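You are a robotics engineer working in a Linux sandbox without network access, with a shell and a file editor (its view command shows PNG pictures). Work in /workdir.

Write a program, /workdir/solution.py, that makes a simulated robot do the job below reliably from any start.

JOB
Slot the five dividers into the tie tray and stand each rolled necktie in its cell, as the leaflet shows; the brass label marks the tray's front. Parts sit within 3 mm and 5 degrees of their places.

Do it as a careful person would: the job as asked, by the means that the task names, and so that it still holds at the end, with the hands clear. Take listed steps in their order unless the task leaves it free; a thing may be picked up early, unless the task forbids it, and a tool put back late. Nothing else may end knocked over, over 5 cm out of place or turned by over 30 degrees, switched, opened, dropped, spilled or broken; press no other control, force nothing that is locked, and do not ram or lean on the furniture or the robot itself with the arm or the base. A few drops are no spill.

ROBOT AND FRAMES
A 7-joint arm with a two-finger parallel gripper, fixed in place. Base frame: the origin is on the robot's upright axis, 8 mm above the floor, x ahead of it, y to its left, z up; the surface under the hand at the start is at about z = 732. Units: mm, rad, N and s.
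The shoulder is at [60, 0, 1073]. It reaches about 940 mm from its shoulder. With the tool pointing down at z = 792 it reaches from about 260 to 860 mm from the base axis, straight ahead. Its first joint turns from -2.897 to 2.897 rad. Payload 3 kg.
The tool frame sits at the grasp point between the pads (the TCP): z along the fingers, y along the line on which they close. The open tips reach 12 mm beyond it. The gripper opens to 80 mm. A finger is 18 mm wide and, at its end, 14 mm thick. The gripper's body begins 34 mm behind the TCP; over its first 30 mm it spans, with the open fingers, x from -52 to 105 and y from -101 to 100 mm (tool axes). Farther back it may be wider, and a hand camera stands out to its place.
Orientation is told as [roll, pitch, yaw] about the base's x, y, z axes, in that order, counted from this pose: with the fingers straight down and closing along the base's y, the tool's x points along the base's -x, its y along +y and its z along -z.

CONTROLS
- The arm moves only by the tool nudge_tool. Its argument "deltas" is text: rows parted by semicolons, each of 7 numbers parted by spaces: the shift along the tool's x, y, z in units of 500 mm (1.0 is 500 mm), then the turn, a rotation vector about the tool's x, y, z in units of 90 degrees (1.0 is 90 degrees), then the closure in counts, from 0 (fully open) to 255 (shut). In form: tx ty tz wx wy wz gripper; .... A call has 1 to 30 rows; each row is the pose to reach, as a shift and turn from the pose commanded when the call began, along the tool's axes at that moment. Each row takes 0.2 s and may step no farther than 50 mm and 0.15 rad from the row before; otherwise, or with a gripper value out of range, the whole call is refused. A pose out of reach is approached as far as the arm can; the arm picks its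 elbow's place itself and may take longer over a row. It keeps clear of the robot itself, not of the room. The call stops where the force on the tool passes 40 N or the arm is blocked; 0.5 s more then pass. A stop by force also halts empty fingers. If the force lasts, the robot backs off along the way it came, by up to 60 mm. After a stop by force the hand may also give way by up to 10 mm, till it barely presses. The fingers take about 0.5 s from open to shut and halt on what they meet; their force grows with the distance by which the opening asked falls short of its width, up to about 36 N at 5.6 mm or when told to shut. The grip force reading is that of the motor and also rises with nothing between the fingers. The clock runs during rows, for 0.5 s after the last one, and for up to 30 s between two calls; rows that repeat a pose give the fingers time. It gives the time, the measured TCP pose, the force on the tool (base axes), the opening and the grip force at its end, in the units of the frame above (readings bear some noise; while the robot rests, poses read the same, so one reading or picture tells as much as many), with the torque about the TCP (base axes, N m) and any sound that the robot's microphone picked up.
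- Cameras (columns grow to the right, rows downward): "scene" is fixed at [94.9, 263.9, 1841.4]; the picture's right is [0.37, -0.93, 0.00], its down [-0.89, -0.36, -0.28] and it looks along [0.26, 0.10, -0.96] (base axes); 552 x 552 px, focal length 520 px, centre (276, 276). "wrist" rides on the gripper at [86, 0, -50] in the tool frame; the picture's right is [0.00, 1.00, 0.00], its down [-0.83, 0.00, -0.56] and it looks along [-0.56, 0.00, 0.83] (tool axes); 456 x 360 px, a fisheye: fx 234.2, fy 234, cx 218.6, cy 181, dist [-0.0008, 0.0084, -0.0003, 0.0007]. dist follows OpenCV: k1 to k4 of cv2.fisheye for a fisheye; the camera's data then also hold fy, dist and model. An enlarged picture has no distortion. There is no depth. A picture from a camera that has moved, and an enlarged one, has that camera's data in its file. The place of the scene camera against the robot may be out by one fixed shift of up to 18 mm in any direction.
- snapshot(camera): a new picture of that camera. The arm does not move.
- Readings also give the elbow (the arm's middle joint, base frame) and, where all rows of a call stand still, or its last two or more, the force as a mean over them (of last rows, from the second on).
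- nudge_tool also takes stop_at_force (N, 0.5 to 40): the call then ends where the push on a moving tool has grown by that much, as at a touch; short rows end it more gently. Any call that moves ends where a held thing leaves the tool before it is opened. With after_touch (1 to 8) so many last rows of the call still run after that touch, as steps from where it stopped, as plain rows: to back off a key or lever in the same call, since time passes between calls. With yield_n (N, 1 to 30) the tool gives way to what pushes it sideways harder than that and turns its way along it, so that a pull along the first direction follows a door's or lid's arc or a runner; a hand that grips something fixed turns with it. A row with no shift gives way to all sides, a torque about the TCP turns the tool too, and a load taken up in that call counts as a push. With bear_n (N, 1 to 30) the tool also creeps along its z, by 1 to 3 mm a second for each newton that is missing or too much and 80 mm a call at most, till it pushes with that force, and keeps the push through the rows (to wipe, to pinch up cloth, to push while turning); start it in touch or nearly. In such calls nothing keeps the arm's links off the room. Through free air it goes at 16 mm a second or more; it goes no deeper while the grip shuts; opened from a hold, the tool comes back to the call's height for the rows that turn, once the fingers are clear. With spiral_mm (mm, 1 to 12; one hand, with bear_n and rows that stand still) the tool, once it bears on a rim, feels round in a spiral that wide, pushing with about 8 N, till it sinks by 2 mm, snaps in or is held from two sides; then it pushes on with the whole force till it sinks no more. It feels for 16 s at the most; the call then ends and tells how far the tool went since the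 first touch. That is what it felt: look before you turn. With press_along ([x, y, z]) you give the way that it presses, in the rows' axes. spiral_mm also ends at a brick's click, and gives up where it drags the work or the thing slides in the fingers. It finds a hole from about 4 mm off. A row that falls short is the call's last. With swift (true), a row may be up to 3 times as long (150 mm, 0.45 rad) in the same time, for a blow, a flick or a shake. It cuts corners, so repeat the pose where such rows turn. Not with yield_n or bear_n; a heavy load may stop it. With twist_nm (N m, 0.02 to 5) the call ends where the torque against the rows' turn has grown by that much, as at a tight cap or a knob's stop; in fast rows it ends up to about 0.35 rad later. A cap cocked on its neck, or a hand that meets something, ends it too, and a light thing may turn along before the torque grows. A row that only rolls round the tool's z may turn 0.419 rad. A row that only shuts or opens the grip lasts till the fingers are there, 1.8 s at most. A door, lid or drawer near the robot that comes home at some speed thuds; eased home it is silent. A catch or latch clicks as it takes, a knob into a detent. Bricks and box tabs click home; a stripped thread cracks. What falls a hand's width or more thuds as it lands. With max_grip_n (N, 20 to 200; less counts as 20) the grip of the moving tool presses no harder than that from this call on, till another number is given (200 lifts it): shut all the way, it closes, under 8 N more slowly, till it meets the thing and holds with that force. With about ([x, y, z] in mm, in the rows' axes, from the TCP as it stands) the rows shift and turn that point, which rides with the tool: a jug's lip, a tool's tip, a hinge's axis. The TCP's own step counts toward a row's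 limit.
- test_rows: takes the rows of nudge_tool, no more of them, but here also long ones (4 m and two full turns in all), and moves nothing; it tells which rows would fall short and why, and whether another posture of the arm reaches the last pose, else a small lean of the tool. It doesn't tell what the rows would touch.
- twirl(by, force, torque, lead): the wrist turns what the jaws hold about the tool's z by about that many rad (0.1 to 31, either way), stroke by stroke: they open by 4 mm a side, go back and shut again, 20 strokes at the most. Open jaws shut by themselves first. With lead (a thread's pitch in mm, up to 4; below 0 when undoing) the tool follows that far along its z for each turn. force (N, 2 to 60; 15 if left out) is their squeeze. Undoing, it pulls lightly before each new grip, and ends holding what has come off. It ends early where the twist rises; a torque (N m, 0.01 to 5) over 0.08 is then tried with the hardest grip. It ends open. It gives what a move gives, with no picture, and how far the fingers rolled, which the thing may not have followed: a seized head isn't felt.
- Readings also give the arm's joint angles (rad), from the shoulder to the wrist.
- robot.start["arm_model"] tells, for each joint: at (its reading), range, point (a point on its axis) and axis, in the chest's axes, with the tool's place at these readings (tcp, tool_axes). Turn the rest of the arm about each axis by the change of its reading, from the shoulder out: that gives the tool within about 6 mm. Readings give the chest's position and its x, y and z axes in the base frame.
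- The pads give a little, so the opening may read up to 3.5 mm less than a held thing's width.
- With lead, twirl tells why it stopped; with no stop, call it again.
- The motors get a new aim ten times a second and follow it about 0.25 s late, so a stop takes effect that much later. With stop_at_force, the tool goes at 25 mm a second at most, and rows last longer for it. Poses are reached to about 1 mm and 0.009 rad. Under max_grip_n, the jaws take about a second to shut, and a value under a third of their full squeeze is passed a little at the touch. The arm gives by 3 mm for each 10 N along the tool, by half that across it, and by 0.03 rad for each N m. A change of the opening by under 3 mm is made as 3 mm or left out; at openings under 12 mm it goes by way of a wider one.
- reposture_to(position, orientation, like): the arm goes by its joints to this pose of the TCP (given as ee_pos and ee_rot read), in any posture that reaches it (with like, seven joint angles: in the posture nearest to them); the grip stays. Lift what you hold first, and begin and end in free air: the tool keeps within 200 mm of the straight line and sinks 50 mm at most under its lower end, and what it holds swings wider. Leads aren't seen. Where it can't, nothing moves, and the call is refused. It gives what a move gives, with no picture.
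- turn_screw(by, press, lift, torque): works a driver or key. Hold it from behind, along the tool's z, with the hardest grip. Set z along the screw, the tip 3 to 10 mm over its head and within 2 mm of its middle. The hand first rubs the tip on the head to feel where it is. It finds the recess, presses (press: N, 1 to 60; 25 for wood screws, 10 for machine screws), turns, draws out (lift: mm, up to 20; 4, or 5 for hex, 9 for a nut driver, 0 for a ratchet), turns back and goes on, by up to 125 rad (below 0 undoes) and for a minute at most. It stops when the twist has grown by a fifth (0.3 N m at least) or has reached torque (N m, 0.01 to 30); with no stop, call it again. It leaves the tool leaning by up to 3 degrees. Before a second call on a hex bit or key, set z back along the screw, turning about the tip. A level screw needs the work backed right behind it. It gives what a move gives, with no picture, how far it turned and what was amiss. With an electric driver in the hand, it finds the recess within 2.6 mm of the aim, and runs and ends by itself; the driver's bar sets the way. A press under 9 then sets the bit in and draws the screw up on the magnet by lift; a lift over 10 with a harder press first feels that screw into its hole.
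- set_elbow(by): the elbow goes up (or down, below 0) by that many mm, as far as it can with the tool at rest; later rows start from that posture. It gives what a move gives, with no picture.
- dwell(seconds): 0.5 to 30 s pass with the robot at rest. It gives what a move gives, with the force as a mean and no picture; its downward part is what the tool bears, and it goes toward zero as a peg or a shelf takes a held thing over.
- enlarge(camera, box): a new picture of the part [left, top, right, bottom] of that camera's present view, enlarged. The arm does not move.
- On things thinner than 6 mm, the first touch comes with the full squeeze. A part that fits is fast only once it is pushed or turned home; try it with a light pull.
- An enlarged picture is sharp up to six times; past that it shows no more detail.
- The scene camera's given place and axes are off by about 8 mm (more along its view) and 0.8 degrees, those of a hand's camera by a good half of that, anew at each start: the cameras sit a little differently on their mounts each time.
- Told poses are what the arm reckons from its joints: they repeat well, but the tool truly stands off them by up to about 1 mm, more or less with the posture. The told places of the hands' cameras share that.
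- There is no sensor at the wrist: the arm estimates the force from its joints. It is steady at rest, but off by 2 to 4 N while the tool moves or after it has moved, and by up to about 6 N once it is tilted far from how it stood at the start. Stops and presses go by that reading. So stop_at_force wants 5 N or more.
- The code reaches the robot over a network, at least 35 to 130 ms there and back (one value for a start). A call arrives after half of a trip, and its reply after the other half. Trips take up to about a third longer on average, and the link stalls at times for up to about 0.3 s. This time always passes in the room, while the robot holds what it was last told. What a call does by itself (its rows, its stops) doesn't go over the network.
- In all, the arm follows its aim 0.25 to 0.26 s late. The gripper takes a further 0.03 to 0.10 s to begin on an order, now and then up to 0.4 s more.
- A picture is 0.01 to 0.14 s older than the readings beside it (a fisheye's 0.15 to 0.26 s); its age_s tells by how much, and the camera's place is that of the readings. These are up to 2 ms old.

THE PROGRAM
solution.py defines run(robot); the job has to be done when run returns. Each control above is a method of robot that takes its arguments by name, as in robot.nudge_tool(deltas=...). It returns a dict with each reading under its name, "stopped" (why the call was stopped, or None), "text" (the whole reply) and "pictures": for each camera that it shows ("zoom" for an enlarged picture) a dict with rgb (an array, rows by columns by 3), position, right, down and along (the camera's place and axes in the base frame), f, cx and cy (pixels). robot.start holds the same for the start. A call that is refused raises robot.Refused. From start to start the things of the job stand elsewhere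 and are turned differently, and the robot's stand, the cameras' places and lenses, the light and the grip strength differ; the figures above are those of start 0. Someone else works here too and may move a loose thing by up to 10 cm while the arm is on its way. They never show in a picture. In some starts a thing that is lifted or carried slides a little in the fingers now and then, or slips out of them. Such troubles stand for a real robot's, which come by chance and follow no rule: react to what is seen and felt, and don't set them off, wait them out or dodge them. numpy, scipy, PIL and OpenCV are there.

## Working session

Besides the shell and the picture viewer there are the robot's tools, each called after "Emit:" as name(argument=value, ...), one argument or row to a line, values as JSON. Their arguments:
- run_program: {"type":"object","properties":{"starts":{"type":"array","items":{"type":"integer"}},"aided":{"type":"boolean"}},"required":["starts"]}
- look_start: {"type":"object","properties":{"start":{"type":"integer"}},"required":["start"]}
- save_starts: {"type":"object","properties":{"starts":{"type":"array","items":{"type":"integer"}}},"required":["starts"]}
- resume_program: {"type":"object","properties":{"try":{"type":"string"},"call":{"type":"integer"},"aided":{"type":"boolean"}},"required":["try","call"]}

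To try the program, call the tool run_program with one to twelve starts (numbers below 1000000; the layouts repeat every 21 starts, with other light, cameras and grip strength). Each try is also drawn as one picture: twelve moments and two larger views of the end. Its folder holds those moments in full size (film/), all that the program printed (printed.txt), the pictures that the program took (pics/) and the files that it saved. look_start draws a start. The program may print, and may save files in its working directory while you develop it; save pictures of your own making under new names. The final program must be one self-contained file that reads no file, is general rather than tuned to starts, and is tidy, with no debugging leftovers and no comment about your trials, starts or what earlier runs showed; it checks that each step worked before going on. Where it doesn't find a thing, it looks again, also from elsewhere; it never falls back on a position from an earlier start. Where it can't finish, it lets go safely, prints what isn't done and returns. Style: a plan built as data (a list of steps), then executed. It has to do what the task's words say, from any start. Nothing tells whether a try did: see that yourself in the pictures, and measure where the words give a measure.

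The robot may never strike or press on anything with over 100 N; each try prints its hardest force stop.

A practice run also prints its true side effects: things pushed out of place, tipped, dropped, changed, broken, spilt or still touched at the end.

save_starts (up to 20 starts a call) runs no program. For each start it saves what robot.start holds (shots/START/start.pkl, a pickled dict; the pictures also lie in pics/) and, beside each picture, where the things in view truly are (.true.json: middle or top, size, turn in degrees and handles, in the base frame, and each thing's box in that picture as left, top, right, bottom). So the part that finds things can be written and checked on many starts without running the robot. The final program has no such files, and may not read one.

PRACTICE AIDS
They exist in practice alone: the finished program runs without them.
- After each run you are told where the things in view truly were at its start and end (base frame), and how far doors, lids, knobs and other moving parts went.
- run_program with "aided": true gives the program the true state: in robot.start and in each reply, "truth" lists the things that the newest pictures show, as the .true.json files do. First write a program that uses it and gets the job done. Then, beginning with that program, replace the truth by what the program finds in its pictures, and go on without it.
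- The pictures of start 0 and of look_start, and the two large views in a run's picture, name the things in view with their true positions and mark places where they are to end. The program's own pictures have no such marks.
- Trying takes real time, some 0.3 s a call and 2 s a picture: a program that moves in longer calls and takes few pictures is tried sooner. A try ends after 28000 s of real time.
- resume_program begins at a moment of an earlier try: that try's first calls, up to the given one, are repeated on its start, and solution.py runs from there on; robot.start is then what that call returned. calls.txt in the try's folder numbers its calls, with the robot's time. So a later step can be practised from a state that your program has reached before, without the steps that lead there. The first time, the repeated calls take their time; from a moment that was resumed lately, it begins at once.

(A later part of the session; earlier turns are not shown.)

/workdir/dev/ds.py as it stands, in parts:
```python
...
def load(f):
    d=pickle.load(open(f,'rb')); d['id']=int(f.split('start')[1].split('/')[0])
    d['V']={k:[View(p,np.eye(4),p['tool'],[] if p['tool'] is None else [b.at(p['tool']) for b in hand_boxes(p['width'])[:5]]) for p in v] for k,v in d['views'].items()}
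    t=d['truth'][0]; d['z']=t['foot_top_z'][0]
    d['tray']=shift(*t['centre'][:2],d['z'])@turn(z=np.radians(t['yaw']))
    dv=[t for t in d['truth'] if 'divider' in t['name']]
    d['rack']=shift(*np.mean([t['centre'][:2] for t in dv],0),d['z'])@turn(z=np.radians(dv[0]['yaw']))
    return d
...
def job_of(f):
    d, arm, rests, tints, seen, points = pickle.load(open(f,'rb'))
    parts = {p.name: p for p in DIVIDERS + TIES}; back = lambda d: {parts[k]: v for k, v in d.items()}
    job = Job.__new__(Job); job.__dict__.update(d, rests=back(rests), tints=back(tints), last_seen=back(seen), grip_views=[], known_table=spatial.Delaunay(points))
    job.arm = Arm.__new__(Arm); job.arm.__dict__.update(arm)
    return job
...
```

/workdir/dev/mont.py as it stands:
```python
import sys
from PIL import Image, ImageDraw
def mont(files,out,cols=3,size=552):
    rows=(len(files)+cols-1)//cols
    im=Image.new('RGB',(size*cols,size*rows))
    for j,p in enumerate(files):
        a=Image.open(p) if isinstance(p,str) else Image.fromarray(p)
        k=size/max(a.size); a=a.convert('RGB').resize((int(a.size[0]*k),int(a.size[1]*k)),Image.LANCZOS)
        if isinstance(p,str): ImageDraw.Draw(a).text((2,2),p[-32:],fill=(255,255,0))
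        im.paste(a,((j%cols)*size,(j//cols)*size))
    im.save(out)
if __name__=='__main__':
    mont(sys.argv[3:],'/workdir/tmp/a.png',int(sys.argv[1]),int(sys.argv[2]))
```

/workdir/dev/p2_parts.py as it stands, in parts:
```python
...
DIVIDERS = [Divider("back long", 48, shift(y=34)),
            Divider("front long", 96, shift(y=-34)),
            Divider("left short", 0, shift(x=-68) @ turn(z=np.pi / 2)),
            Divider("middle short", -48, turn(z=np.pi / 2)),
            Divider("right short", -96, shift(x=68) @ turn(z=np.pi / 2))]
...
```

```bash
cd /workdir && cat dev/p1_geometry.py dev/p2_parts.py dev/p3_arm.py
```

```text
import collections
import functools
import itertools

import cv2
import numpy as np
from scipy import ndimage, optimize, spatial
from scipy.spatial.transform import Rotation


class Trouble(Exception):
    """A step did not work out."""


# ---------------------------------------------------------------- geometry (poses are 4 x 4, mm)

def shift(x=0.0, y=0.0, z=0.0):
    pose = np.eye(4)
    pose[:3, 3] = x, y, z
    return pose


def turn(x=0.0, y=0.0, z=0.0):
    pose = np.eye(4)
    pose[:3, :3] = cv2.Rodrigues(np.array([x, y, z], float))[0]
    return pose


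def step_pose(step):
    return shift(*step[:3]) @ turn(*step[3:])


def pose_step(pose):
    return np.r_[pose[:3, 3], Rotation.from_matrix(pose[:3, :3]).as_rotvec()]


def inv(pose):
    return np.linalg.inv(pose)


def apply(pose, points):
    return np.asarray(points, float) @ pose[:3, :3].T + pose[:3, 3]


def yaw_of(pose):
    return np.arctan2(pose[1, 0], pose[0, 0])


def wrap(angle):
    return (angle + np.pi) % (2 * np.pi) - np.pi


def norm(vectors):
    return np.linalg.norm(vectors, axis=-1)


def unit(vectors):
    return vectors / np.maximum(norm(vectors), 1e-9)[..., None]


def square_grid(half, cell):
    axis = np.arange(-round(half / cell), round(half / cell) + 1) * cell
    x, y = np.meshgrid(axis, axis)
    return np.stack([x, y, 0 * x], -1)


def blur(image, sigma):
    return cv2.GaussianBlur(image.astype(np.float32), (0, 0), sigma)


def placed(shape, pose):
    return [box.at(pose) for box in shape]


class Box:
    """A block between two corners of a frame."""

    def __init__(self, low, high, frame=np.eye(4)):
        self.half = np.abs(np.subtract(high, low)) / 2
        self.pose = frame @ shift(*np.add(low, high) / 2)

    def at(self, frame):
        return type(self)(-self.half, self.half, frame @ self.pose)

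    def distance(self, points):
        gap = np.abs(apply(inv(self.pose), points)) - self.half
        return norm(np.maximum(gap, 0)) + np.minimum(gap.max(-1), 0)

    def hides(self, eye, points, margin):
        back = inv(self.pose)
        start = apply(back, eye)
        ray = apply(back, points) - start + 1e-9
        one, other = (-self.half - margin - start) / ray, (self.half + margin - start) / ray
        enter, leave = np.minimum(one, other).max(-1), np.maximum(one, other).min(-1)
        return (enter < leave) & (enter < 1) & (leave > 0)

    def skin(self, spacing):
        axes = [np.linspace(-h, h, int(np.ceil(2 * h / spacing)) + 1) for h in self.half]
        grid = np.stack(np.meshgrid(*axes), -1).reshape(-1, 3)
        return apply(self.pose, grid[(np.abs(grid) > self.half - 1e-6).any(1)])


class Drum(Box):
    """The cylinder about z that fills a block."""

    def distance(self, points):
        local = apply(inv(self.pose), points)
        gap = np.stack([norm(local[..., :2]), np.abs(local[..., 2])], -1) - self.half[1:]
        return norm(np.maximum(gap, 0)) + np.minimum(gap.max(-1), 0)


# ---------------------------------------------------------------- the kit

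RIM, FLOOR = 38.0, 6.0                      # heights of the tray's rim and floor over the table
INNER = (134.0, 100.0)                      # half sizes of the tray's inside; its front is at -y
SLOT_GAP = 4.8
CELL = 68.0
DIVIDER_HEIGHT = 32.0
TIE_RADIUS, TIE_HEIGHT = 25.0, 60.0


def tray_boxes():
    boxes = []
    for quarter in range(4):
        side = turn(z=quarter * np.pi / 2)
        near, half = INNER[quarter % 2], INNER[1 - quarter % 2] + 8
        boxes += [Box((near, -half, FLOOR + 1), (near + 8, half, RIM), side),
                  Box((near + 7, -half, 0), (near + 8, half, FLOOR + 1), side)]
        for slot in ((-34, 34), (-68, 0, 68))[quarter % 2]:
            boxes += [Box((near - 5, slot + way * SLOT_GAP / 2, FLOOR + 1),
                          (near, slot + way * (SLOT_GAP / 2 + 4), RIM), side) for way in (-1, 1)]
    return boxes


TRAY = tray_boxes()
WALLS = [box for box in TRAY if box.half[1] > 50]
RACK = [box for side in (-1, 1) for box in (Box((side * 58, -117.5, 0), (side * 82, 117.5, 18)),
                                            Box((-58, side * 97, 0), (58, side * 117.5, 5)))]


class Divider:
    """Its frame lies in the middle of its lower edge, x along it."""

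    def __init__(self, name, rack_y, slot):
        self.name = f"{name} divider"
        self.length, self.notches = ((267, [(-68, 0, 24), (0, 0, 24), (68, 0, 24)]) if "long" in name
                                     else (199, [(-34, 0, 8), (34, 0, 8)]))
        self.box = Box((-self.length / 2, -2, 0), (self.length / 2, 2, DIVIDER_HEIGHT))
        self.in_rack = shift(0, rack_y, 6)
        self.in_tray = shift(z=FLOOR) @ slot
        self.on_stand = shift(0 if "long" in name else 17)      # keeps its notches off the dividers below


DIVIDERS = [Divider("back long", 48, shift(y=34)),
            Divider("front long", 96, shift(y=-34)),
            Divider("left short", 0, shift(x=-68) @ turn(z=np.pi / 2)),
            Divider("middle short", -48, turn(z=np.pi / 2)),
            Divider("right short", -96, shift(x=68) @ turn(z=np.pi / 2))]


class Tie:
    """Its frame lies in the middle of its top; its tint is the log of its colour over the table's."""

    def __init__(self, colour, tint, place):
        self.name, self.tint = f"{colour} tie", np.array(tint)
        self.box = Drum((-TIE_RADIUS, -TIE_RADIUS, -TIE_HEIGHT), (TIE_RADIUS, TIE_RADIUS, 0))
        self.in_tray = shift(CELL * (place % 4 - 1.5), CELL * (1 - place // 4), FLOOR + TIE_HEIGHT)


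# As the leaflet shows them: row by row from the back, each row from the left, all tails to the left.
TIES = [Tie(colour, tint, place) for place, (colour, tint) in enumerate([
    ("red", (-0.08, -1.05, -0.95)), ("orange", (0.16, -0.43, -1.17)),
    ("yellow", (0.22, 0.08, -0.98)), ("green", (-0.98, -0.33, -0.82)),
    ("teal", (-1.10, -0.20, -0.11)), ("blue", (-1.03, -0.76, -0.11)),
    ("purple", (-0.37, -0.76, -0.03)), ("pink", (0.23, -0.21, 0.00)),
    ("white", (0.20, 0.22, 0.21)), ("grey", (-0.24, -0.21, -0.15)),
    ("brown", (-0.28, -0.62, -0.85))])]


# ---------------------------------------------------------------- the arm and its cameras

SHOULDER = np.array([60.0, 0.0, 1073.0])
DOWN = np.diag([-1.0, 1.0, -1.0, 1.0])      # fingers down, closing along y
SPIN_MIDDLE, SPIN_RANGE = 0.87, 2.5         # the hand's turn against the arm's direction
FULL_OPEN = 80.0
WRIST_RADIUS = 58.0


def bearing(point):
    return np.arctan2(point[1] - SHOULDER[1], point[0] - SHOULDER[0])


def to_polar(pose):
    """Bearing, radius, height, lean (two numbers) and spin of a tool pose, seen from the shoulder."""
    angle = bearing(pose[:3, 3])
    local = turn(z=-angle) @ pose @ DOWN
    lean = unit(np.cross([0, 0, 1], local[:3, 2])) * np.arccos(np.clip(local[2, 2], -1, 1))
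    spin = SPIN_MIDDLE + wrap(yaw_of(turn(*-lean) @ local) - SPIN_MIDDLE)
    return np.array([angle, norm(pose[:2, 3] - SHOULDER[:2]), pose[2, 3], lean[0], lean[1], spin])


def from_polar(angle, radius, height, lean_x=0.0, lean_y=0.0, spin=0.0):
    return (shift(*SHOULDER[:2]) @ turn(z=angle) @ shift(radius, 0, height)
            @ turn(lean_x, lean_y) @ turn(z=spin) @ DOWN)


def arc(origin, goal):
    """Poses that lead round the shoulder to the goal, starting and ending gently."""
    start, end = to_polar(origin), to_polar(goal)
    change = np.abs(end - start)
    length = norm([change[0] * max(start[1], end[1]), change[1], change[2]])
    angle = (abs((end - start)[[0, 5]].sum()) + norm(change[3:5])
             + change[0] * max(norm(start[3:5]), norm(end[3:5])))
    count = int(max(length / 40, angle / 0.135)) + 3
    speed = np.minimum(np.minimum(np.arange(count), np.arange(count)[::-1]) + 1, 3)
    return [from_polar(*(start + share * (end - start))) for share in np.cumsum(speed) / speed.sum()]


def wrist_of(pose):
    """Where the forearm ends: behind the tool and set off toward the shoulder."""
    along, back = pose[:3, 2], SHOULDER - pose[:3, 3]
    return pose[:3, 3] - 207.0 * along + 88.0 * unit(back - (back @ along) * along)


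def reach_left(pose):
    return 719.0 - norm(wrist_of(pose) - SHOULDER)


def in_reach(pose, spare=0.0):
    _, radius, _, _, inward_lean, spin = to_polar(pose)
    return reach_left(pose) > 3 and radius > 225 and inward_lean < 0.62 and abs(spin - SPIN_MIDDLE) < SPIN_RANGE - spare


def told_pose(picture):
    pose = shift(*picture["position"])
    axes = np.column_stack([picture["right"], picture["down"], picture["along"]])
    pose[:3, :3] = Rotation.from_matrix(axes).as_matrix()
    return pose


class View:
    """An undistorted picture with the place it was taken from."""

    def __init__(self, picture, correction, tool=None, blinds=()):
        self.rgb = np.asarray(picture["rgb"], np.float32)
        self.told = told_pose(picture)
        self.pose = self.told @ correction
        self.f = picture["f"]
        self.centre = np.array([picture["cx"], picture["cy"]]) - 0.5
        self.tool = tool
        self.blinds = list(blinds)

    @property
    def eye(self):
        return self.pose[:3, 3]

    def soft(self):
        return blur(logs(self.rgb), 0.8)

    def project(self, points):
        local = (points - self.eye) @ self.pose[:3, :3]
        return self.f * local[..., :2] / np.maximum(local[..., 2:], 1e-3) + self.centre

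    def inside(self, pixels):
        within = (pixels > 1) & (pixels < len(self.rgb) - 2)
        return within[..., 0] & within[..., 1]

    def shows(self, points, others=()):
        clear = self.inside(self.project(points))
        for box in [*others, *self.blinds]:
            clear &= ~box.hides(self.eye, points, 0.0)
        return clear

    def sample(self, pixels, image=None):
        grids = np.array_split(np.clip(pixels, -1e4, 1e4).astype(np.float32), len(pixels) // 30000 + 1)
        return np.concatenate([cv2.remap(self.rgb if image is None else image, grid, None, cv2.INTER_LINEAR,
                                         borderMode=cv2.BORDER_REPLICATE) for grid in grids])

    def on_level(self, pixels, height):
        flat = (np.asarray(pixels, float) - self.centre) / self.f
        rays = np.concatenate([flat, np.ones_like(flat[..., :1])], -1) @ self.pose[:3, :3].T
        return self.eye + rays * ((height - self.eye[2]) / np.minimum(rays[..., 2:], -0.2))

    def flatten(self, frame, half, cell):
        """The picture laid on the xy plane of a frame: colours, where they are valid, and the points."""
        points = apply(frame, square_grid(half, cell))
        pixels = self.project(points)
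        shrink = cell * self.f / norm(frame[:3, 3] - self.eye)
        image = blur(self.rgb, 0.4 * shrink) if shrink > 1.3 else self.rgb
        return self.sample(pixels, image), self.shows(points), points


class Arm:
    """Moves the tool through poses of the base frame and takes pictures."""

    def __init__(self, robot):
        self.robot = robot
        self.reading = robot.start
        self.lens = robot.start["pictures"]["wrist"]
        self.aim = self.pose
        self.aim_readings = 3
        self.opening = FULL_OPEN
        self.mount = inv(self.pose) @ told_pose(self.lens)
        self.correction = np.eye(4)

    @property
    def pose(self):
        pose = shift(*self.reading["ee_pos"])
        pose[:3, :3] = Rotation.from_euler("xyz", self.reading["ee_rot"]).as_matrix()
        return pose @ DOWN

    @property
    def width(self):
        return self.reading["gripper_width"]

    def rows(self, poses):
        closure = round(255 * (1 - self.opening / FULL_OPEN))
        steps = np.array([pose_step(inv(self.aim) @ pose) for pose in poses])
        for before, rotation in zip(steps[:, 3:], steps[1:, 3:]):
            rotation += unit(rotation) * 2 * np.pi * round((before - rotation) @ unit(rotation) / (2 * np.pi))
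        steps /= np.repeat([500, np.pi / 2], 3)
        return "; ".join(" ".join(f"{v:.7f}" for v in step) + f" {closure}" for step in steps)

    def send(self, poses, free=True, **options):
        """Runs one row per pose; returns why the arm stopped early, or None."""
        for first in range(0, len(poses), 30):
            part = poses[first:first + 30]
            self.reading = self.robot.nudge_tool(deltas=self.rows(part), **options)
            miss = pose_step(inv(part[-1]) @ self.pose)
            short = "out of reach" in self.reading["text"] or norm(miss[:3]) > 14 or norm(miss[3:]) > 0.12
            if self.reading["stopped"] or short:
                self.aim, self.aim_readings = self.pose, 0
                return self.reading["stopped"] or "it fell short"
            self.aim = part[-1]
        if free:
            # Rows count from the commanded pose, which is not told: average it from the readings.
            self.aim_readings = min(self.aim_readings + 1, 12)
            self.aim = self.aim @ step_pose(pose_step(inv(self.aim) @ self.pose) / self.aim_readings)
        return None

    def line(self, *goals, pace=25.0, **options):
        """Straight moves from goal to goal, at pace mm a row."""
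        poses, here = [], self.aim
        for goal in goals:
            step = pose_step(inv(here) @ goal)
            count = int(max(norm(step[:3]) / pace, norm(step[3:]) / min(0.12, 0.03 * pace))) + 1
            poses += [here @ step_pose(step * (i + 1) / count) for i in range(count)]
            here = goal
        return self.send(poses + [here] * 2, **options)

    def can_follow(self, poses):
        sparse = poses[::-1][::len(poses) // 30 + 2][::-1]
        text = self.robot.test_rows(deltas=self.rows(sparse))["text"]
        if "fall short" in text: log("TEST", self.reading["joint angles"], to_polar(poses[0]), to_polar(poses[-1]), len(sparse), text[:600])  #dev
        return "fall short" not in text

    def raise_elbow(self):
        """Turns of the hand swing the elbow aside; this brings it back over the arm's line."""
        wrist, elbow = wrist_of(self.pose) - SHOULDER, self.reading["elbow"] - SHOULDER
        if abs(elbow @ unit(np.cross(wrist, [0, 0, 1]))) > 60:
            before = self.reading  #dev
            self.reading = self.robot.set_elbow(by=300)
            log("  elbow", before["joint angles"], self.reading["joint angles"], self.reading["clock"] - before["clock"], S(inv(self.aim) @ self.pose))  #dev

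    def jaws(self, opening):
        self.opening = opening
        self.send([self.aim] * 3, free=False, max_grip_n=60)      # any limit makes the jaws close gently

    @property
    def camera(self):
        """The wrist camera's true seat in the tool frame."""
        return self.mount @ self.correction

    def window(self, low, high):
        """An enlarged wrist picture between two corners, given as tangents of the angle off the camera's axis."""
        low, high = np.clip([low, high], (-1.3, -1.1), (1.3, 0.75))
        corners = np.array([[(x, y) for x in (low[0], high[0])] for y in (low[1], high[1])])
        pixels = unit(corners) * np.arctan(norm(corners))[..., None] * self.lens["f"] + [self.lens["cx"], self.lens["cy"]]
        size = np.array(self.lens["rgb"].shape[1::-1])
        first = np.clip(np.floor([pixels[:, 0, 0].max(), pixels[0, :, 1].max()]), 0, size - 12)
        last = np.clip(np.ceil([pixels[:, 1, 0].min(), pixels[1, :, 1].min()]), first + 12, size)
        picture = self.robot.enlarge(camera="wrist", box=[int(v) for v in (*first, *last)])["pictures"]["zoom"]
        tool = told_pose(picture) @ inv(self.mount)
        return View(picture, self.correction, tool, placed(hand_boxes(self.width)[:5], tool))

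    def look(self, points):
        """An enlarged wrist picture that covers the points, as far as they are in view."""
        local = apply(inv(self.pose @ self.camera), points).reshape(-1, 3)
        flat = local[:, :2] / np.maximum(local[:, 2:], 1)
        return self.window(flat.min(0), flat.max(0))


def hand_boxes(opening):
    """Finger tips, finger roots, body, the block on its back, the camera and the wrist (tool frame)."""
    gap = opening / 2
    boxes = [Box((-9.5, side * gap, -14), (9.5, side * (gap + 15), 12)) for side in (-1, 1)]
    boxes += [Box((-11, side * gap, -36), (11, side * (gap + 27), -14)) for side in (-1, 1)]
    return boxes + [Box((-26, -102, -105), (26, 102, -34)), Box((-52, -20, -105), (-26, 20, -55)),
                    Box((60, -20, -110), (107, 20, -32)), Drum((-60, -60, -290), (60, 60, -105))]


@functools.lru_cache
def hand_skin(opening):
    return np.concatenate([box.skin(min(0.6 * box.half.min() + 1, 22)) for box in hand_boxes(opening)])


def clearance(poses, skin, boxes):
    """For each pose, how far its skin points stay from the boxes (30 mm at most)."""
    poses = np.array(poses)
    points = skin @ poses[:, :3, :3].transpose(0, 2, 1) + poses[:, None, :3, 3]
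    least = np.full(points.shape[:2], 30.0)
    for box in boxes:
        span = np.abs(box.pose[:3, :3]) @ box.half + 30
        near = np.logical_and.reduce([np.abs(points[..., i] - box.pose[i, 3]) < span[i] for i in range(3)])
        least[near] = np.minimum(least[near], box.distance(points[near]))
    return least.min(1)
```

```bash
cd /workdir && cat dev/p4_vision.py; cat tmp/lg.sh; cat dev/ds.py
```

```text
# ---------------------------------------------------------------- fitting outlines to pictures

DARK = np.array([2.0, -2.3, 0.0])           # weights on log colours: the tray against its ground
WARM = np.array([2.0, 0.0, -2.0])           # light wood against its ground


def logs(rgb):
    return np.log(rgb + 8.0)


def outline(boxes, eye, spacing):
    """Points on the boxes' outlines, with the direction along and the direction outward."""
    points, along, out = [], [], []
    for box in boxes:
        local, axes = apply(inv(box.pose), eye), box.pose[:3, :3].T
        for i, one, other in itertools.product(range(3), (-1, 1), (-1, 1)):
            j, k = (i + 1) % 3, (i + 2) % 3
            if (one * local[j] > box.half[j]) == (other * local[k] > box.half[k]) or box.half[i] < 1.5:
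                continue
            count = max(int(2 * box.half[i] / spacing), 2)
            marks = np.linspace(-1, 1, count) * (box.half[i] - min(3, 0.65 * box.half[i]))
            edge = (box.pose[:3, 3] + one * box.half[j] * axes[j] + other * box.half[k] * axes[k]
                    + marks[:, None] * axes[i])
            normal = unit(np.cross(axes[i], edge[0] - eye))
            points.append(edge)
            along += [axes[i]] * count
            out += [normal * np.sign(normal @ (one * axes[j] + other * axes[k]))] * count
    return np.concatenate(points), np.array(along), np.array(out)


def visible_outline(view, boxes, others, reach, spacing):
    points, along, out = outline(boxes, view.eye, spacing)
    clear = view.inside(view.project(points + reach * out)) & view.inside(view.project(points - reach * out))
    behind = view.eye + 8 * (points + 1.5 * out - view.eye)
    for box in boxes:
        clear &= ~box.hides(view.eye, behind, 0.3)
    for box in [*others, *view.blinds]:
        clear &= ~box.hides(view.eye, behind, 2.5)
    return points[clear], along[clear], out[clear]


def search_probes(view, image, probes, pose, spans, strides, groups=1):
    """Tries a grid of shifts and turns about z for the most contrast between the two halves of the probes.

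    Where the probes are dealt out to several groups, the weakest group counts.
    """
    *lines, yaws = [np.arange(-round(span / stride), round(span / stride) + 1) * stride
                    for span, stride in zip(spans, strides)]
    moves = np.array(list(itertools.product(*lines)))
    best = -np.inf, pose
    for yaw in yaws:
        pixels = view.project(apply(pose @ turn(z=yaw), probes) + (moves @ pose[:3, :3].T)[:, None])
        inner, outer = np.split(np.where(view.inside(pixels), view.sample(pixels, image), np.nan), 2, axis=1)
        scores = np.nan_to_num(np.tanh(1.3 * (inner - outer))).reshape(len(moves), -1, groups).mean(1).min(1)
        if scores.max() > best[0]:
            best = scores.max(), pose @ shift(*moves[scores.argmax()]) @ turn(z=yaw)
    return best[1], best[0]


def search_outline(view, shape, pose, spans, strides, tone, others=(), depth=2.5):
    points, _, out = visible_outline(view, placed(shape, pose), others, depth, 9.0)
    if len(points) < 12:
        return pose, 0.0
    probes = apply(inv(pose), np.concatenate([points - depth * out, points + depth * out]))
    return search_probes(view, blur(logs(view.rgb) @ tone, 1.0), probes, pose, spans, strides)


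def measure_outline(view, boxes, others, reach, tone, spacing):
    """How far outward each clearly visible outline point is seen, and how sure that is."""
    points, along, out = visible_outline(view, boxes, others, reach, spacing)
    if not len(points):
        return points, out, np.zeros(0), np.zeros(0)
    pixel = 1 / norm(view.project(points + out) - view.project(points))
    stride = np.maximum(reach, 3 * pixel) / 16
    probes = points[:, None] + (np.arange(-20, 21) * stride[:, None])[..., None] * out[:, None]
    colours = np.mean([view.sample(view.project(probes + side * along[:, None]))
                       for side in (-0.6, -0.3, 0, 0.3, 0.6)], axis=0)
    slope = ndimage.gaussian_filter1d(colours, 1.3, axis=1, order=1) / (colours.mean(1, keepdims=True) + 8)
    strength = (norm(slope) + np.abs(slope @ WARM) if tone is None else -slope @ tone)
    strength *= np.maximum(1, 0.7 * pixel / stride)[:, None]
    rows = np.arange(len(points))
    best = 4 + np.argmax(strength[:, 4:-4] * np.exp(-0.5 * np.linspace(-1, 1, 33) ** 2), axis=1)
    best += np.argmax([strength[rows, best + k] for k in range(-2, 3)], axis=0) - 2
    before, peak, after = (strength[rows, best + k] for k in (-1, 0, 1))
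    fine = np.clip(0.5 * (after - before) / np.maximum(2 * peak - before - after, 1e-6), -1, 1)
    return points, out, np.where(peak > 0.04, (best - 20 + fine) * stride, 99.0), np.hypot(0.4 * pixel, 0.04)


def leverage(frame, points, out):
    """How a small step of the frame moves outline points outward."""
    axes = frame[:3, :3]
    return np.hstack([out @ axes, np.cross(points - frame[:3, 3], out) @ axes])


def fit_pose(measure, pose, freedom, reaches):
    """The pose that agrees best with measured offsets, and the share of them that it explains."""
    prior = np.diag(1 / np.maximum(freedom, 1e-6) ** 2)
    total = np.zeros(6)
    for reach in reaches:
        points, out, offset, noise = (np.concatenate(part) for part in zip(*measure(pose, reach)))
        if len(points) < 12:
            return pose, 0.0
        slope, step = leverage(pose, points, out), np.zeros(6)
        for scale in (1, 0.6, 0.35, 0.25, 0.25):
            width = np.maximum(scale * reach, 2 * noise)
            weight = 1 / (noise * (1 + ((offset - slope @ step) / width) ** 2)) ** 2
            step = np.linalg.solve(slope.T @ (slope * weight[:, None]) + prior,
                                   slope.T @ (weight * offset) - prior @ total)
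        pose, total = pose @ step_pose(step), total + step
    return pose, np.mean(np.abs(offset - slope @ step) < 0.3 + 2 * noise)


def fit_outline(views, shape, pose, freedom, tone, others=(), reaches=(3, 2, 1.2, 1.2), spacing=4.0):
    def measure(guess, reach):
        return [measure_outline(view, placed(shape, guess), others, reach, tone, spacing) for view in views]
    return fit_pose(measure, pose, freedom, reaches)


def peaks(scores, gap, count):
    """Rows and columns of the highest local maxima."""
    found = np.argwhere(scores == ndimage.maximum_filter(scores, gap))
    return found[np.argsort(-scores[tuple(found.T)])[:count]]


def find_shape(view, shape, table, tone, others=()):
    """Looks for a shape anywhere on the table; returns its likeliest pose and the contrast there."""
    middle = view.on_level(np.full(2, len(view.rgb) / 2), table + 20)
    colours, valid, points = view.flatten(shift(*middle), 520, 4)
    image = logs(colours) @ tone
    image = (np.clip(image - np.median(image[valid]), 0, 0.7) * valid).astype(np.float32)
    yaws = np.arange(0, 2 * np.pi, 0.09)
    scores = []
    for yaw in yaws:
        grid = apply(turn(z=-yaw), square_grid(184, 4))
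        gap = np.min([box.distance(grid + [0, 0, box.pose[2, 3]]) for box in shape], axis=0)
        cover = (gap < 3).astype(np.float32)
        scores.append(cv2.filter2D(image, -1, blur(cover, 1) - blur(cover, 4), borderType=cv2.BORDER_CONSTANT))
    scores = np.array(scores)
    guesses = [shift(*points[row, column, :2], table) @ turn(z=yaws[scores[:, row, column].argmax()] + flip)
               for row, column in peaks(scores.max(0), 7, 3) for flip in (0, np.pi)]
    return max((search_outline(view, shape, guess, (12, 12, 0, 0.06), (3, 3, 1, 0.03), tone, others)
                for guess in guesses), key=lambda found: found[1])


def calibrate(views, tray):
    """Solves for the tray's pose and the wrist camera's seat from views with different hand poses."""
    correction = np.eye(4)
    arm_error = np.diag(1 / np.repeat([0.3, 0.0007], 3) ** 2)
    prior = np.diag(1 / np.array([50, 50, 50, 1e-6, 1e-6, 1, 4, 4, 4, 0.01, 0.01, 0.01]) ** 2)
    seen = []
    for view in views:
        pose, _ = search_outline(view, WALLS, tray, (18, 18, 12, 0.03), (2, 2, 4, 0.015), DARK)
        pose, share = fit_outline([view], TRAY, pose, [10, 10, 10, 0.02, 0.02, 0.05], DARK)
        if share > 0.6:
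            points, out, offset, noise = measure_outline(view, placed(TRAY, pose), (), 1.2, DARK, 4.0)
            slope = (leverage(view.pose, points, out) / noise[:, None])[np.abs(offset) < 1]
            seen.append((view.told, inv(pose) @ view.pose, inv(inv(slope.T @ slope / 9) + inv(arm_error))))
    if len(seen) < 4:
        raise Trouble("the tray was not seen well enough to calibrate the wrist camera")
    for _ in range(8):
        normal, pull = prior.copy(), -prior @ np.r_[np.zeros(6), pose_step(correction)]
        misfits = []
        for told, camera, weight in seen:
            def miss(step):
                return pose_step(inv(told @ correction @ step_pose(step[6:])) @ tray @ step_pose(step[:6]) @ camera)
            error = miss(np.zeros(12))
            slope = np.column_stack([(miss(1e-5 * axis) - error) / 1e-5 for axis in np.eye(12)])
            normal += slope.T @ weight @ slope
            pull -= slope.T @ weight @ error
            misfits.append(np.sqrt(error @ weight @ error / 6))
        step = np.linalg.solve(normal, pull)
        tray, correction = tray @ step_pose(step[:6]), correction @ step_pose(step[6:])
    return tray, correction, max(misfits)


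#!/bin/bash
# lg.sh RUN from to
awk -v a=${2:-0} -v b=${3:-99999} '{n=substr($1,2)+0; if(n>=a&&n<=b) print}' /workdir/runs/$1/log.txt | grep -v -E "TINT|  tie |guess|no tie|sight tray|sight rack|elbow|notches|find |label|calib${4:+|$4}" | sed -E 's/ +/ /g' | cut -c1-170
import glob,pickle,sys,time
sys.path.insert(0,'/workdir/dev')
from mont import mont
for _f in sorted(glob.glob('/workdir/dev/p[0-9]*.py')): exec(compile(open(_f).read(),_f,'exec'))
FILES=sorted(['/workdir/runs/008_start105/data.pkl']+glob.glob('/workdir/runs/009*/data.pkl')+glob.glob('/workdir/runs/010*/data.pkl'),key=lambda f:f.split('start')[1])
def load(f):
    d=pickle.load(open(f,'rb')); d['id']=int(f.split('start')[1].split('/')[0])
    d['V']={k:[View(p,np.eye(4),p['tool'],[] if p['tool'] is None else [b.at(p['tool']) for b in hand_boxes(p['width'])[:5]]) for p in v] for k,v in d['views'].items()}
    t=d['truth'][0]; d['z']=t['foot_top_z'][0]
    d['tray']=shift(*t['centre'][:2],d['z'])@turn(z=np.radians(t['yaw']))
    dv=[t for t in d['truth'] if 'divider' in t['name']]
    d['rack']=shift(*np.mean([t['centre'][:2] for t in dv],0),d['z'])@turn(z=np.radians(dv[0]['yaw']))
    return d
def u8(a): return np.clip(a,0,255).astype(np.uint8)
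np.set_printoptions(precision=2,suppress=True,linewidth=200)
def draw(view,boxes,others=(),tone=None,reach=1.5,k=2,spacing=4.):
    im=cv2.resize(u8(view.rgb),None,fx=k,fy=k,interpolation=cv2.INTER_CUBIC)
    p,o,d,n=measure_outline(view,boxes,others,reach,tone,spacing)
    for q,e,s in zip((view.project(p)+.5)*k-.5,d,n):
        cv2.circle(im,tuple(int(x*16) for x in q),20,(0,255,0) if abs(e)<.3+2*s else (255,0,0),-1,cv2.LINE_AA,4)
    return im
def cal(d):
    tray,corr,m=calibrate(d['V']['tray'],d['tray'])
    for k,vs in d['V'].items():
        for v in vs:
            if v.tool is not None: v.pose=v.told@corr
    d['fit']=tray; d['corr']=corr; return m
def loadc(f):
    if isinstance(f,int): f=[g for g in FILES if f'start{f}/' in g][0]
    d=load(f); d['fit'],d['corr']=pickle.load(open('/workdir/dev/cal.pkl','rb'))[d['id']]
    for vs in d['V'].values():
        for v in vs:
            if v.tool is not None: v.pose=v.told@d['corr']
    return d
def unview(x):
    if not(isinstance(x,dict) and 'rgb' in x): return x
    v=View.__new__(View); v.__dict__.update(x); v.rgb=v.rgb.astype(np.float32); v.blinds=[Box(-h,h,p) for h,p in x['blinds']]; return v
def kept(f): return [tuple(unview(x) for x in k) for k in pickle.load(open(f,'rb'))]
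def S(p): return pose_step(p)*[1,1,1,1e3,1e3,1e3]
def mosaic(views,frame,half,cell):
    acc=0;w=0
    for v in views:
        im,ok,_=v.flatten(frame,half,cell); acc=acc+im*ok[...,None]; w=w+ok[...,None]
    return acc/np.maximum(w,1)
def log(*a): print(*a)
def keep(*a): pass
def S(p): return (pose_step(p) * [1, 1, 1, 57.3, 57.3, 57.3]).round(1)
def job_of(f):
    d, arm, rests, tints, seen, points = pickle.load(open(f,'rb'))
    parts = {p.name: p for p in DIVIDERS + TIES}; back = lambda d: {parts[k]: v for k, v in d.items()}
    job = Job.__new__(Job); job.__dict__.update(d, rests=back(rests), tints=back(tints), last_seen=back(seen), grip_views=[], known_table=spatial.Delaunay(points))
    job.arm = Arm.__new__(Arm); job.arm.__dict__.update(arm)
    return job
def P(s): return step_pose(np.array(s,float)/[1,1,1,57.3,57.3,57.3])
```

```bash
cd /workdir && ls runs | tail -30; cat tmp/e1.py; cat tmp/stray.py; nproc; free -g | head -2; df -h . | tail -1
```

```text
018_start11
018_start12
018_start2
018_start3
018_start4
018_start5
018_start6
018_start7
018_start8
018_start9
019_start13
019_start14
019_start15
019_start16
020_start13
020_start14
020_start16
020_start17
020_start18
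020_start19
021_start0
021_start17
021_start19
021_start20
022_start0
023_start0
023_start1
023_start17
023_start19
023_start20
exec(open('/workdir/dev/ds.py').read())
ims=[]
for s in sys.argv[1:]:
  s,a,b=s.split(':')
  for k in kept(f'/workdir/runs/{s}/data.pkl'):
    if k[0] in('end','sighttray') and int(a)<=k[1].call<=int(b):
        if k[0]=='end':
          v,end,found=k[1:]
          im=u8(v.rgb).copy()
          for fr,c in((end,(255,0,0)),(found,(0,255,0))):
            p=v.project(apply(fr,[[10,-2,0],[0,-2,0],[0,2,0],[10,2,0]]))
            cv2.polylines(im,[np.int32(p*16)],False,c,1,cv2.LINE_AA,4)
        else: v=k[1]; im=draw(v,placed(TRAY,k[2]),tone=DARK,k=1)
        cv2.putText(im,f"{s[4:]} {v.call}",(5,25),0,.8,(255,255,255),2)
        ims.append(im)
mont(ims,'/workdir/tmp/a.png',4,400)
exec(open('/workdir/dev/ds.py').read())
V='-v' in sys.argv
def log(*a):
    if V: print(*[round(float(x),2) if isinstance(x,(float,np.floating)) else x for x in a])
def one(k):
    name,colour,middle,span,others,frames,truth=k[1:8]; views=k[8:]
    part=[p for p in DIVIDERS+TIES if p.name==name][0]
    others=[globals()[t](-h,h,p) for t,h,p in others]
    t0=time.time()
    if part in TIES: pose,score=find_fallen_tie(views,part,colour,middle,span,others)
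    else: pose,score=find_fallen_divider(views,part,colour,middle[2],others,[frames['rack']@part.in_rack,frames['tray']@part.in_tray])
    mid=(pose@part.box.pose)[:3,3]
    T=[t for t in truth or [] if ('necktie' if part in TIES else name.split()[1]+' divider') in t['name']]
    t=min(T,key=lambda t:norm(mid-t['centre'])) if T else None
    return f"{name} span {span:.0f} score {score:.2f} {S(pose)} tilt {np.degrees(np.arccos(pose[2,2])):.0f} err {None if t is None else (mid-t['centre']).round(1)} {t and t.get('tilt')} {time.time()-t0:.1f}s",pose,part,others,views
if __name__=='__main__':
  ims=[]
  for f in [a for a in sys.argv[1:] if a[0]!='-']:
    f,*sel=f.split(':')
    for i,k in enumerate([k for k in kept(f'/workdir/runs/{f}/data.pkl') if k[0]=='stray']):
        if sel and str(i) not in sel: continue
        if len(k)<10: print(f,i,'few views'); continue
        txt,pose,part,others,views=one(k); print(f,i,views[0].call,txt)
        ims+=[draw(v,[part.box.at(pose)],others,k=1) for v in views]
  if '-d' in sys.argv: mont(ims,'/workdir/tmp/a.png',5,380)
2
               total        used        free      shared  buff/cache   available
Mem:               3           0           2           0           0           3
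/dev/vda        252G  6.1G   76G   8% /
```

```bash
cd /workdir && python3 tmp/e1.py 023_start20:545:600 && tmp/lg.sh 023_start20 540 600
```

```text
[540] held left short divider 4.1 ERR[ 1.3 -2.3 -0.2] 0.3 tilt 34
[549] end 0.31 [-4.8 -0.3 0. 0. -0. 0. ] ERR[ 4.4 -6.2 -0.2] 0.3 tilt 0
[551] end 0.3 [-2.7 5. 0. 0. -0. 0. ] ERR[ 5.9 -8.6 -0.2] 0.3 tilt 0
[553] end 0.29 [-2. 5.5 0. 0. -0. 0. ] ERR[ 6.9 -10.2 -0.2] 0.3 tilt 0
[558] held left short divider 4.1 ERR[ 7.2 -10.1 -0.1] 0.5 tilt 0
[563] slid? -0.5 0.74
[564] slid? 0.0 0.99
[568] !! nudge_tool [497.0, 473.4, 780.3] [-1.4, 0.5, 3.2] stopped in row 6: the force on the tool changed by as much as was aske 
[568] TROUBLE the hand was stopped (stopped in row 6: the force on the tool changed by as much as was asked; the commanded pose now lies on the row's line, as far along a
```

View /workdir/tmp/a.png

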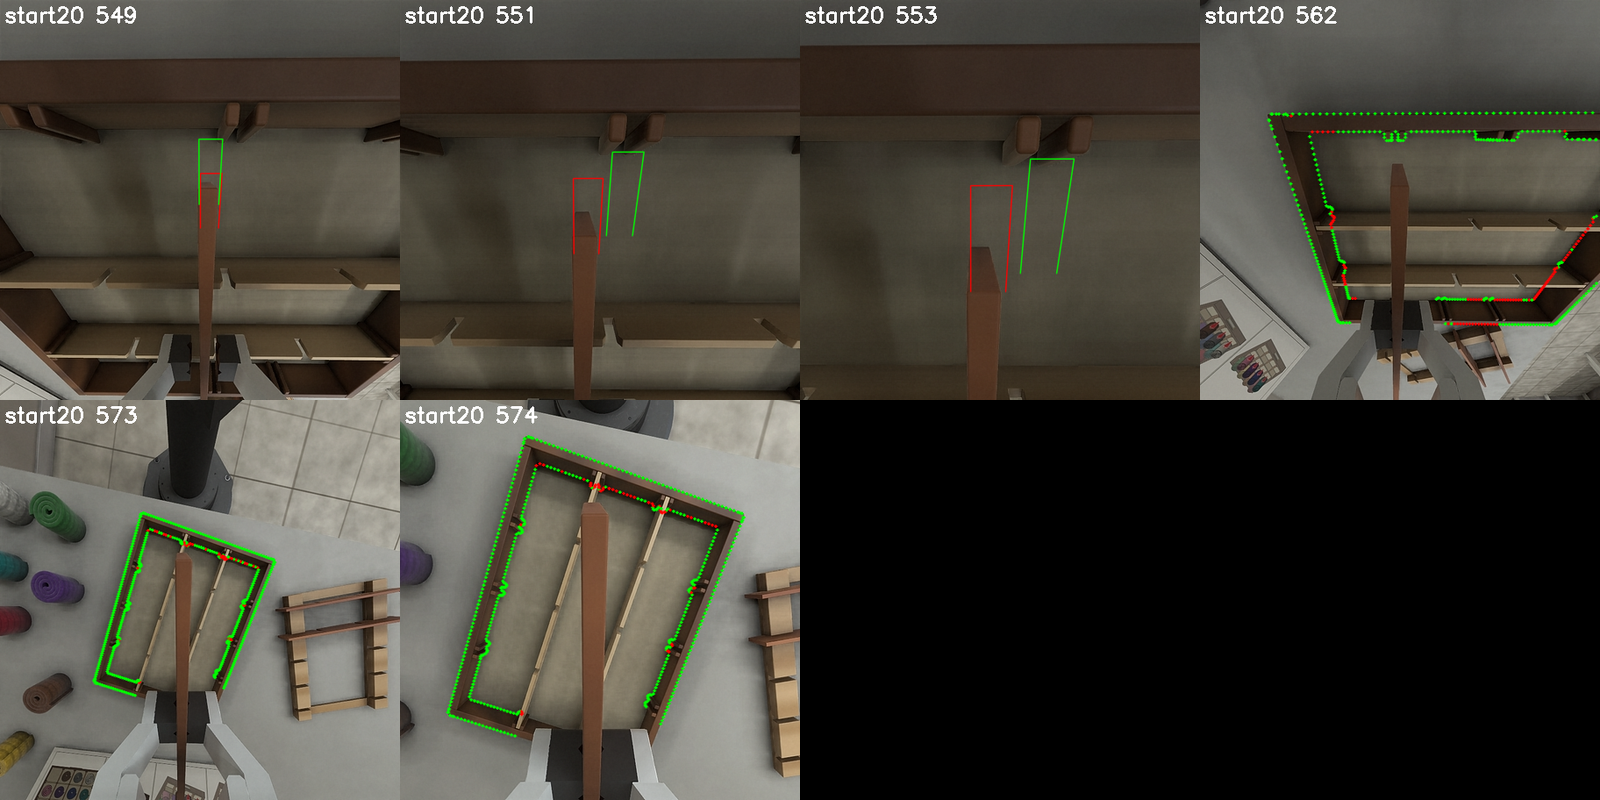

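```bash
cd /workdir && cat > tmp/t20.py <<'E'
exec(open('/workdir/dev/ds.py').read())
import os,re
for r in sorted(glob.glob('runs/0[12][0-9]_*')):
    st=sorted(glob.glob(r+'/state*.pkl'),key=lambda f:int(re.findall(r'state(\d+)',f)[0]))
    if not st or r<'runs/019': continue
    try: j=job_of(st[-1])
    except Exception as e: print(r,e); continue
    print(r, j.table_colour, {k.name[:9]:v for k,v in j.tints.items() if k in DIVIDERS}, sum(k[0]=='end' for k in pickle.load(open(r+'/data.pkl','rb'))))
E
python3 tmp/t20.py | cut -c1-220
```

```text
runs/019_start13 [5.   4.97 4.83] {'back long': array([ 0.06,  0.01, -0.2 ], dtype=float32)} 1
runs/019_start14 [4.8  4.8  4.72] {'back long': array([ 0.12,  0.03, -0.19], dtype=float32), 'front lon': array([ 0.19,  0.11, -0.09], dtype=float32)} 4
runs/019_start15 [4.74 4.76 4.74] {'back long': array([ 0.13,  0.03, -0.22], dtype=float32), 'right sho': array([-0.17, -0.5 , -0.78], dtype=float32), 'front lon': array([ 0.19,  0.09, -0.14], dtype=float32), 'left shor'
runs/019_start16 [4.75 4.72 4.66] {'back long': array([ 0.23,  0.15, -0.06], dtype=float32)} 3
runs/020_start13 [5.   4.97 4.83] {'back long': array([ 0.16,  0.1 , -0.11], dtype=float32), 'right sho': array([-0.07, -0.37, -0.66], dtype=float32), 'front lon': array([0.25, 0.2 , 0.01], dtype=float32), 'left shor': a
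runs/020_start14 [4.8  4.8  4.72] {'back long': array([ 0.13,  0.04, -0.18], dtype=float32), 'front lon': array([ 0.21,  0.13, -0.07], dtype=float32), 'left shor': array([-0.05, -0.36, -0.61], dtype=float32)} 20
runs/020_start16 [4.76 4.72 4.66] {'back long': array([ 0.23,  0.15, -0.06], dtype=float32), 'right sho': array([-0.03, -0.39, -0.63], dtype=float32), 'front lon': array([ 0.21,  0.14, -0.05], dtype=float32)} 11
runs/020_start17 [4.84 4.79 4.61] {'back long': array([ 0.2 ,  0.11, -0.18], dtype=float32), 'front lon': array([ 0.22,  0.14, -0.11], dtype=float32)} 10
runs/020_start18 [4.91 4.88 4.73] {'right sho': array([-0.19, -0.62, -1.03], dtype=float32), 'back long': array([ 0.1 , -0.01, -0.33], dtype=float32), 'front lon': array([ 0.19,  0.09, -0.2 ], dtype=float32), 'left shor'
runs/020_start19 [4.72 4.63 4.56] {'back long': array([ 0.21,  0.1 , -0.07], dtype=float32), 'front lon': array([ 0.18,  0.07, -0.09], dtype=float32)} 10
runs/021_start0 [4.74 4.67 4.62] {'back long': array([ 0.1 , -0.03, -0.18], dtype=float32)} 1
runs/021_start17 [4.84 4.79 4.61] {'back long': array([ 0.19,  0.1 , -0.19], dtype=float32)} 1
runs/021_start19 [4.73 4.64 4.56] {'back long': array([ 0.2 ,  0.09, -0.08], dtype=float32), 'front lon': array([ 0.13,  0.03, -0.13], dtype=float32)} 7
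runs/021_start20 [4.89 4.86 4.77] {'right sho': array([-0.32, -0.68, -0.85], dtype=float32)} 1
runs/023_start0 [4.74 4.68 4.62] {'back long': array([ 0.08, -0.04, -0.2 ], dtype=float32), 'front lon': array([ 0.11, -0.02, -0.17], dtype=float32), 'left shor': array([-0.09, -0.43, -0.6 ], dtype=float32)} 18
runs/023_start1 [4.86 4.75 4.62] {'back long': array([ 0.07, -0.03, -0.18], dtype=float32), 'front lon': array([ 0.17,  0.07, -0.06], dtype=float32), 'left shor': array([-0.08, -0.39, -0.53], dtype=float32)} 15
runs/023_start17 [4.84 4.79 4.61] {'back long': array([ 0.16,  0.07, -0.22], dtype=float32), 'front lon': array([ 0.24,  0.17, -0.08], dtype=float32), 'left shor': array([ 0.03, -0.3 , -0.8 ], dtype=float32)} 18
runs/023_start19 [4.73 4.64 4.56] {'back long': array([ 0.18,  0.07, -0.1 ], dtype=float32), 'front lon': array([ 0.16,  0.06, -0.1 ], dtype=float32), 'left shor': array([ 0.02, -0.29, -0.44], dtype=float32)} 25
runs/023_start20 [4.74 4.7  4.62] {'right sho': array([-0.17, -0.54, -0.73], dtype=float32), 'back long': array([ 0.07, -0.04, -0.22], dtype=float32), 'front lon': array([ 0.11, -0.  , -0.17], dtype=float32), 'left shor'
```

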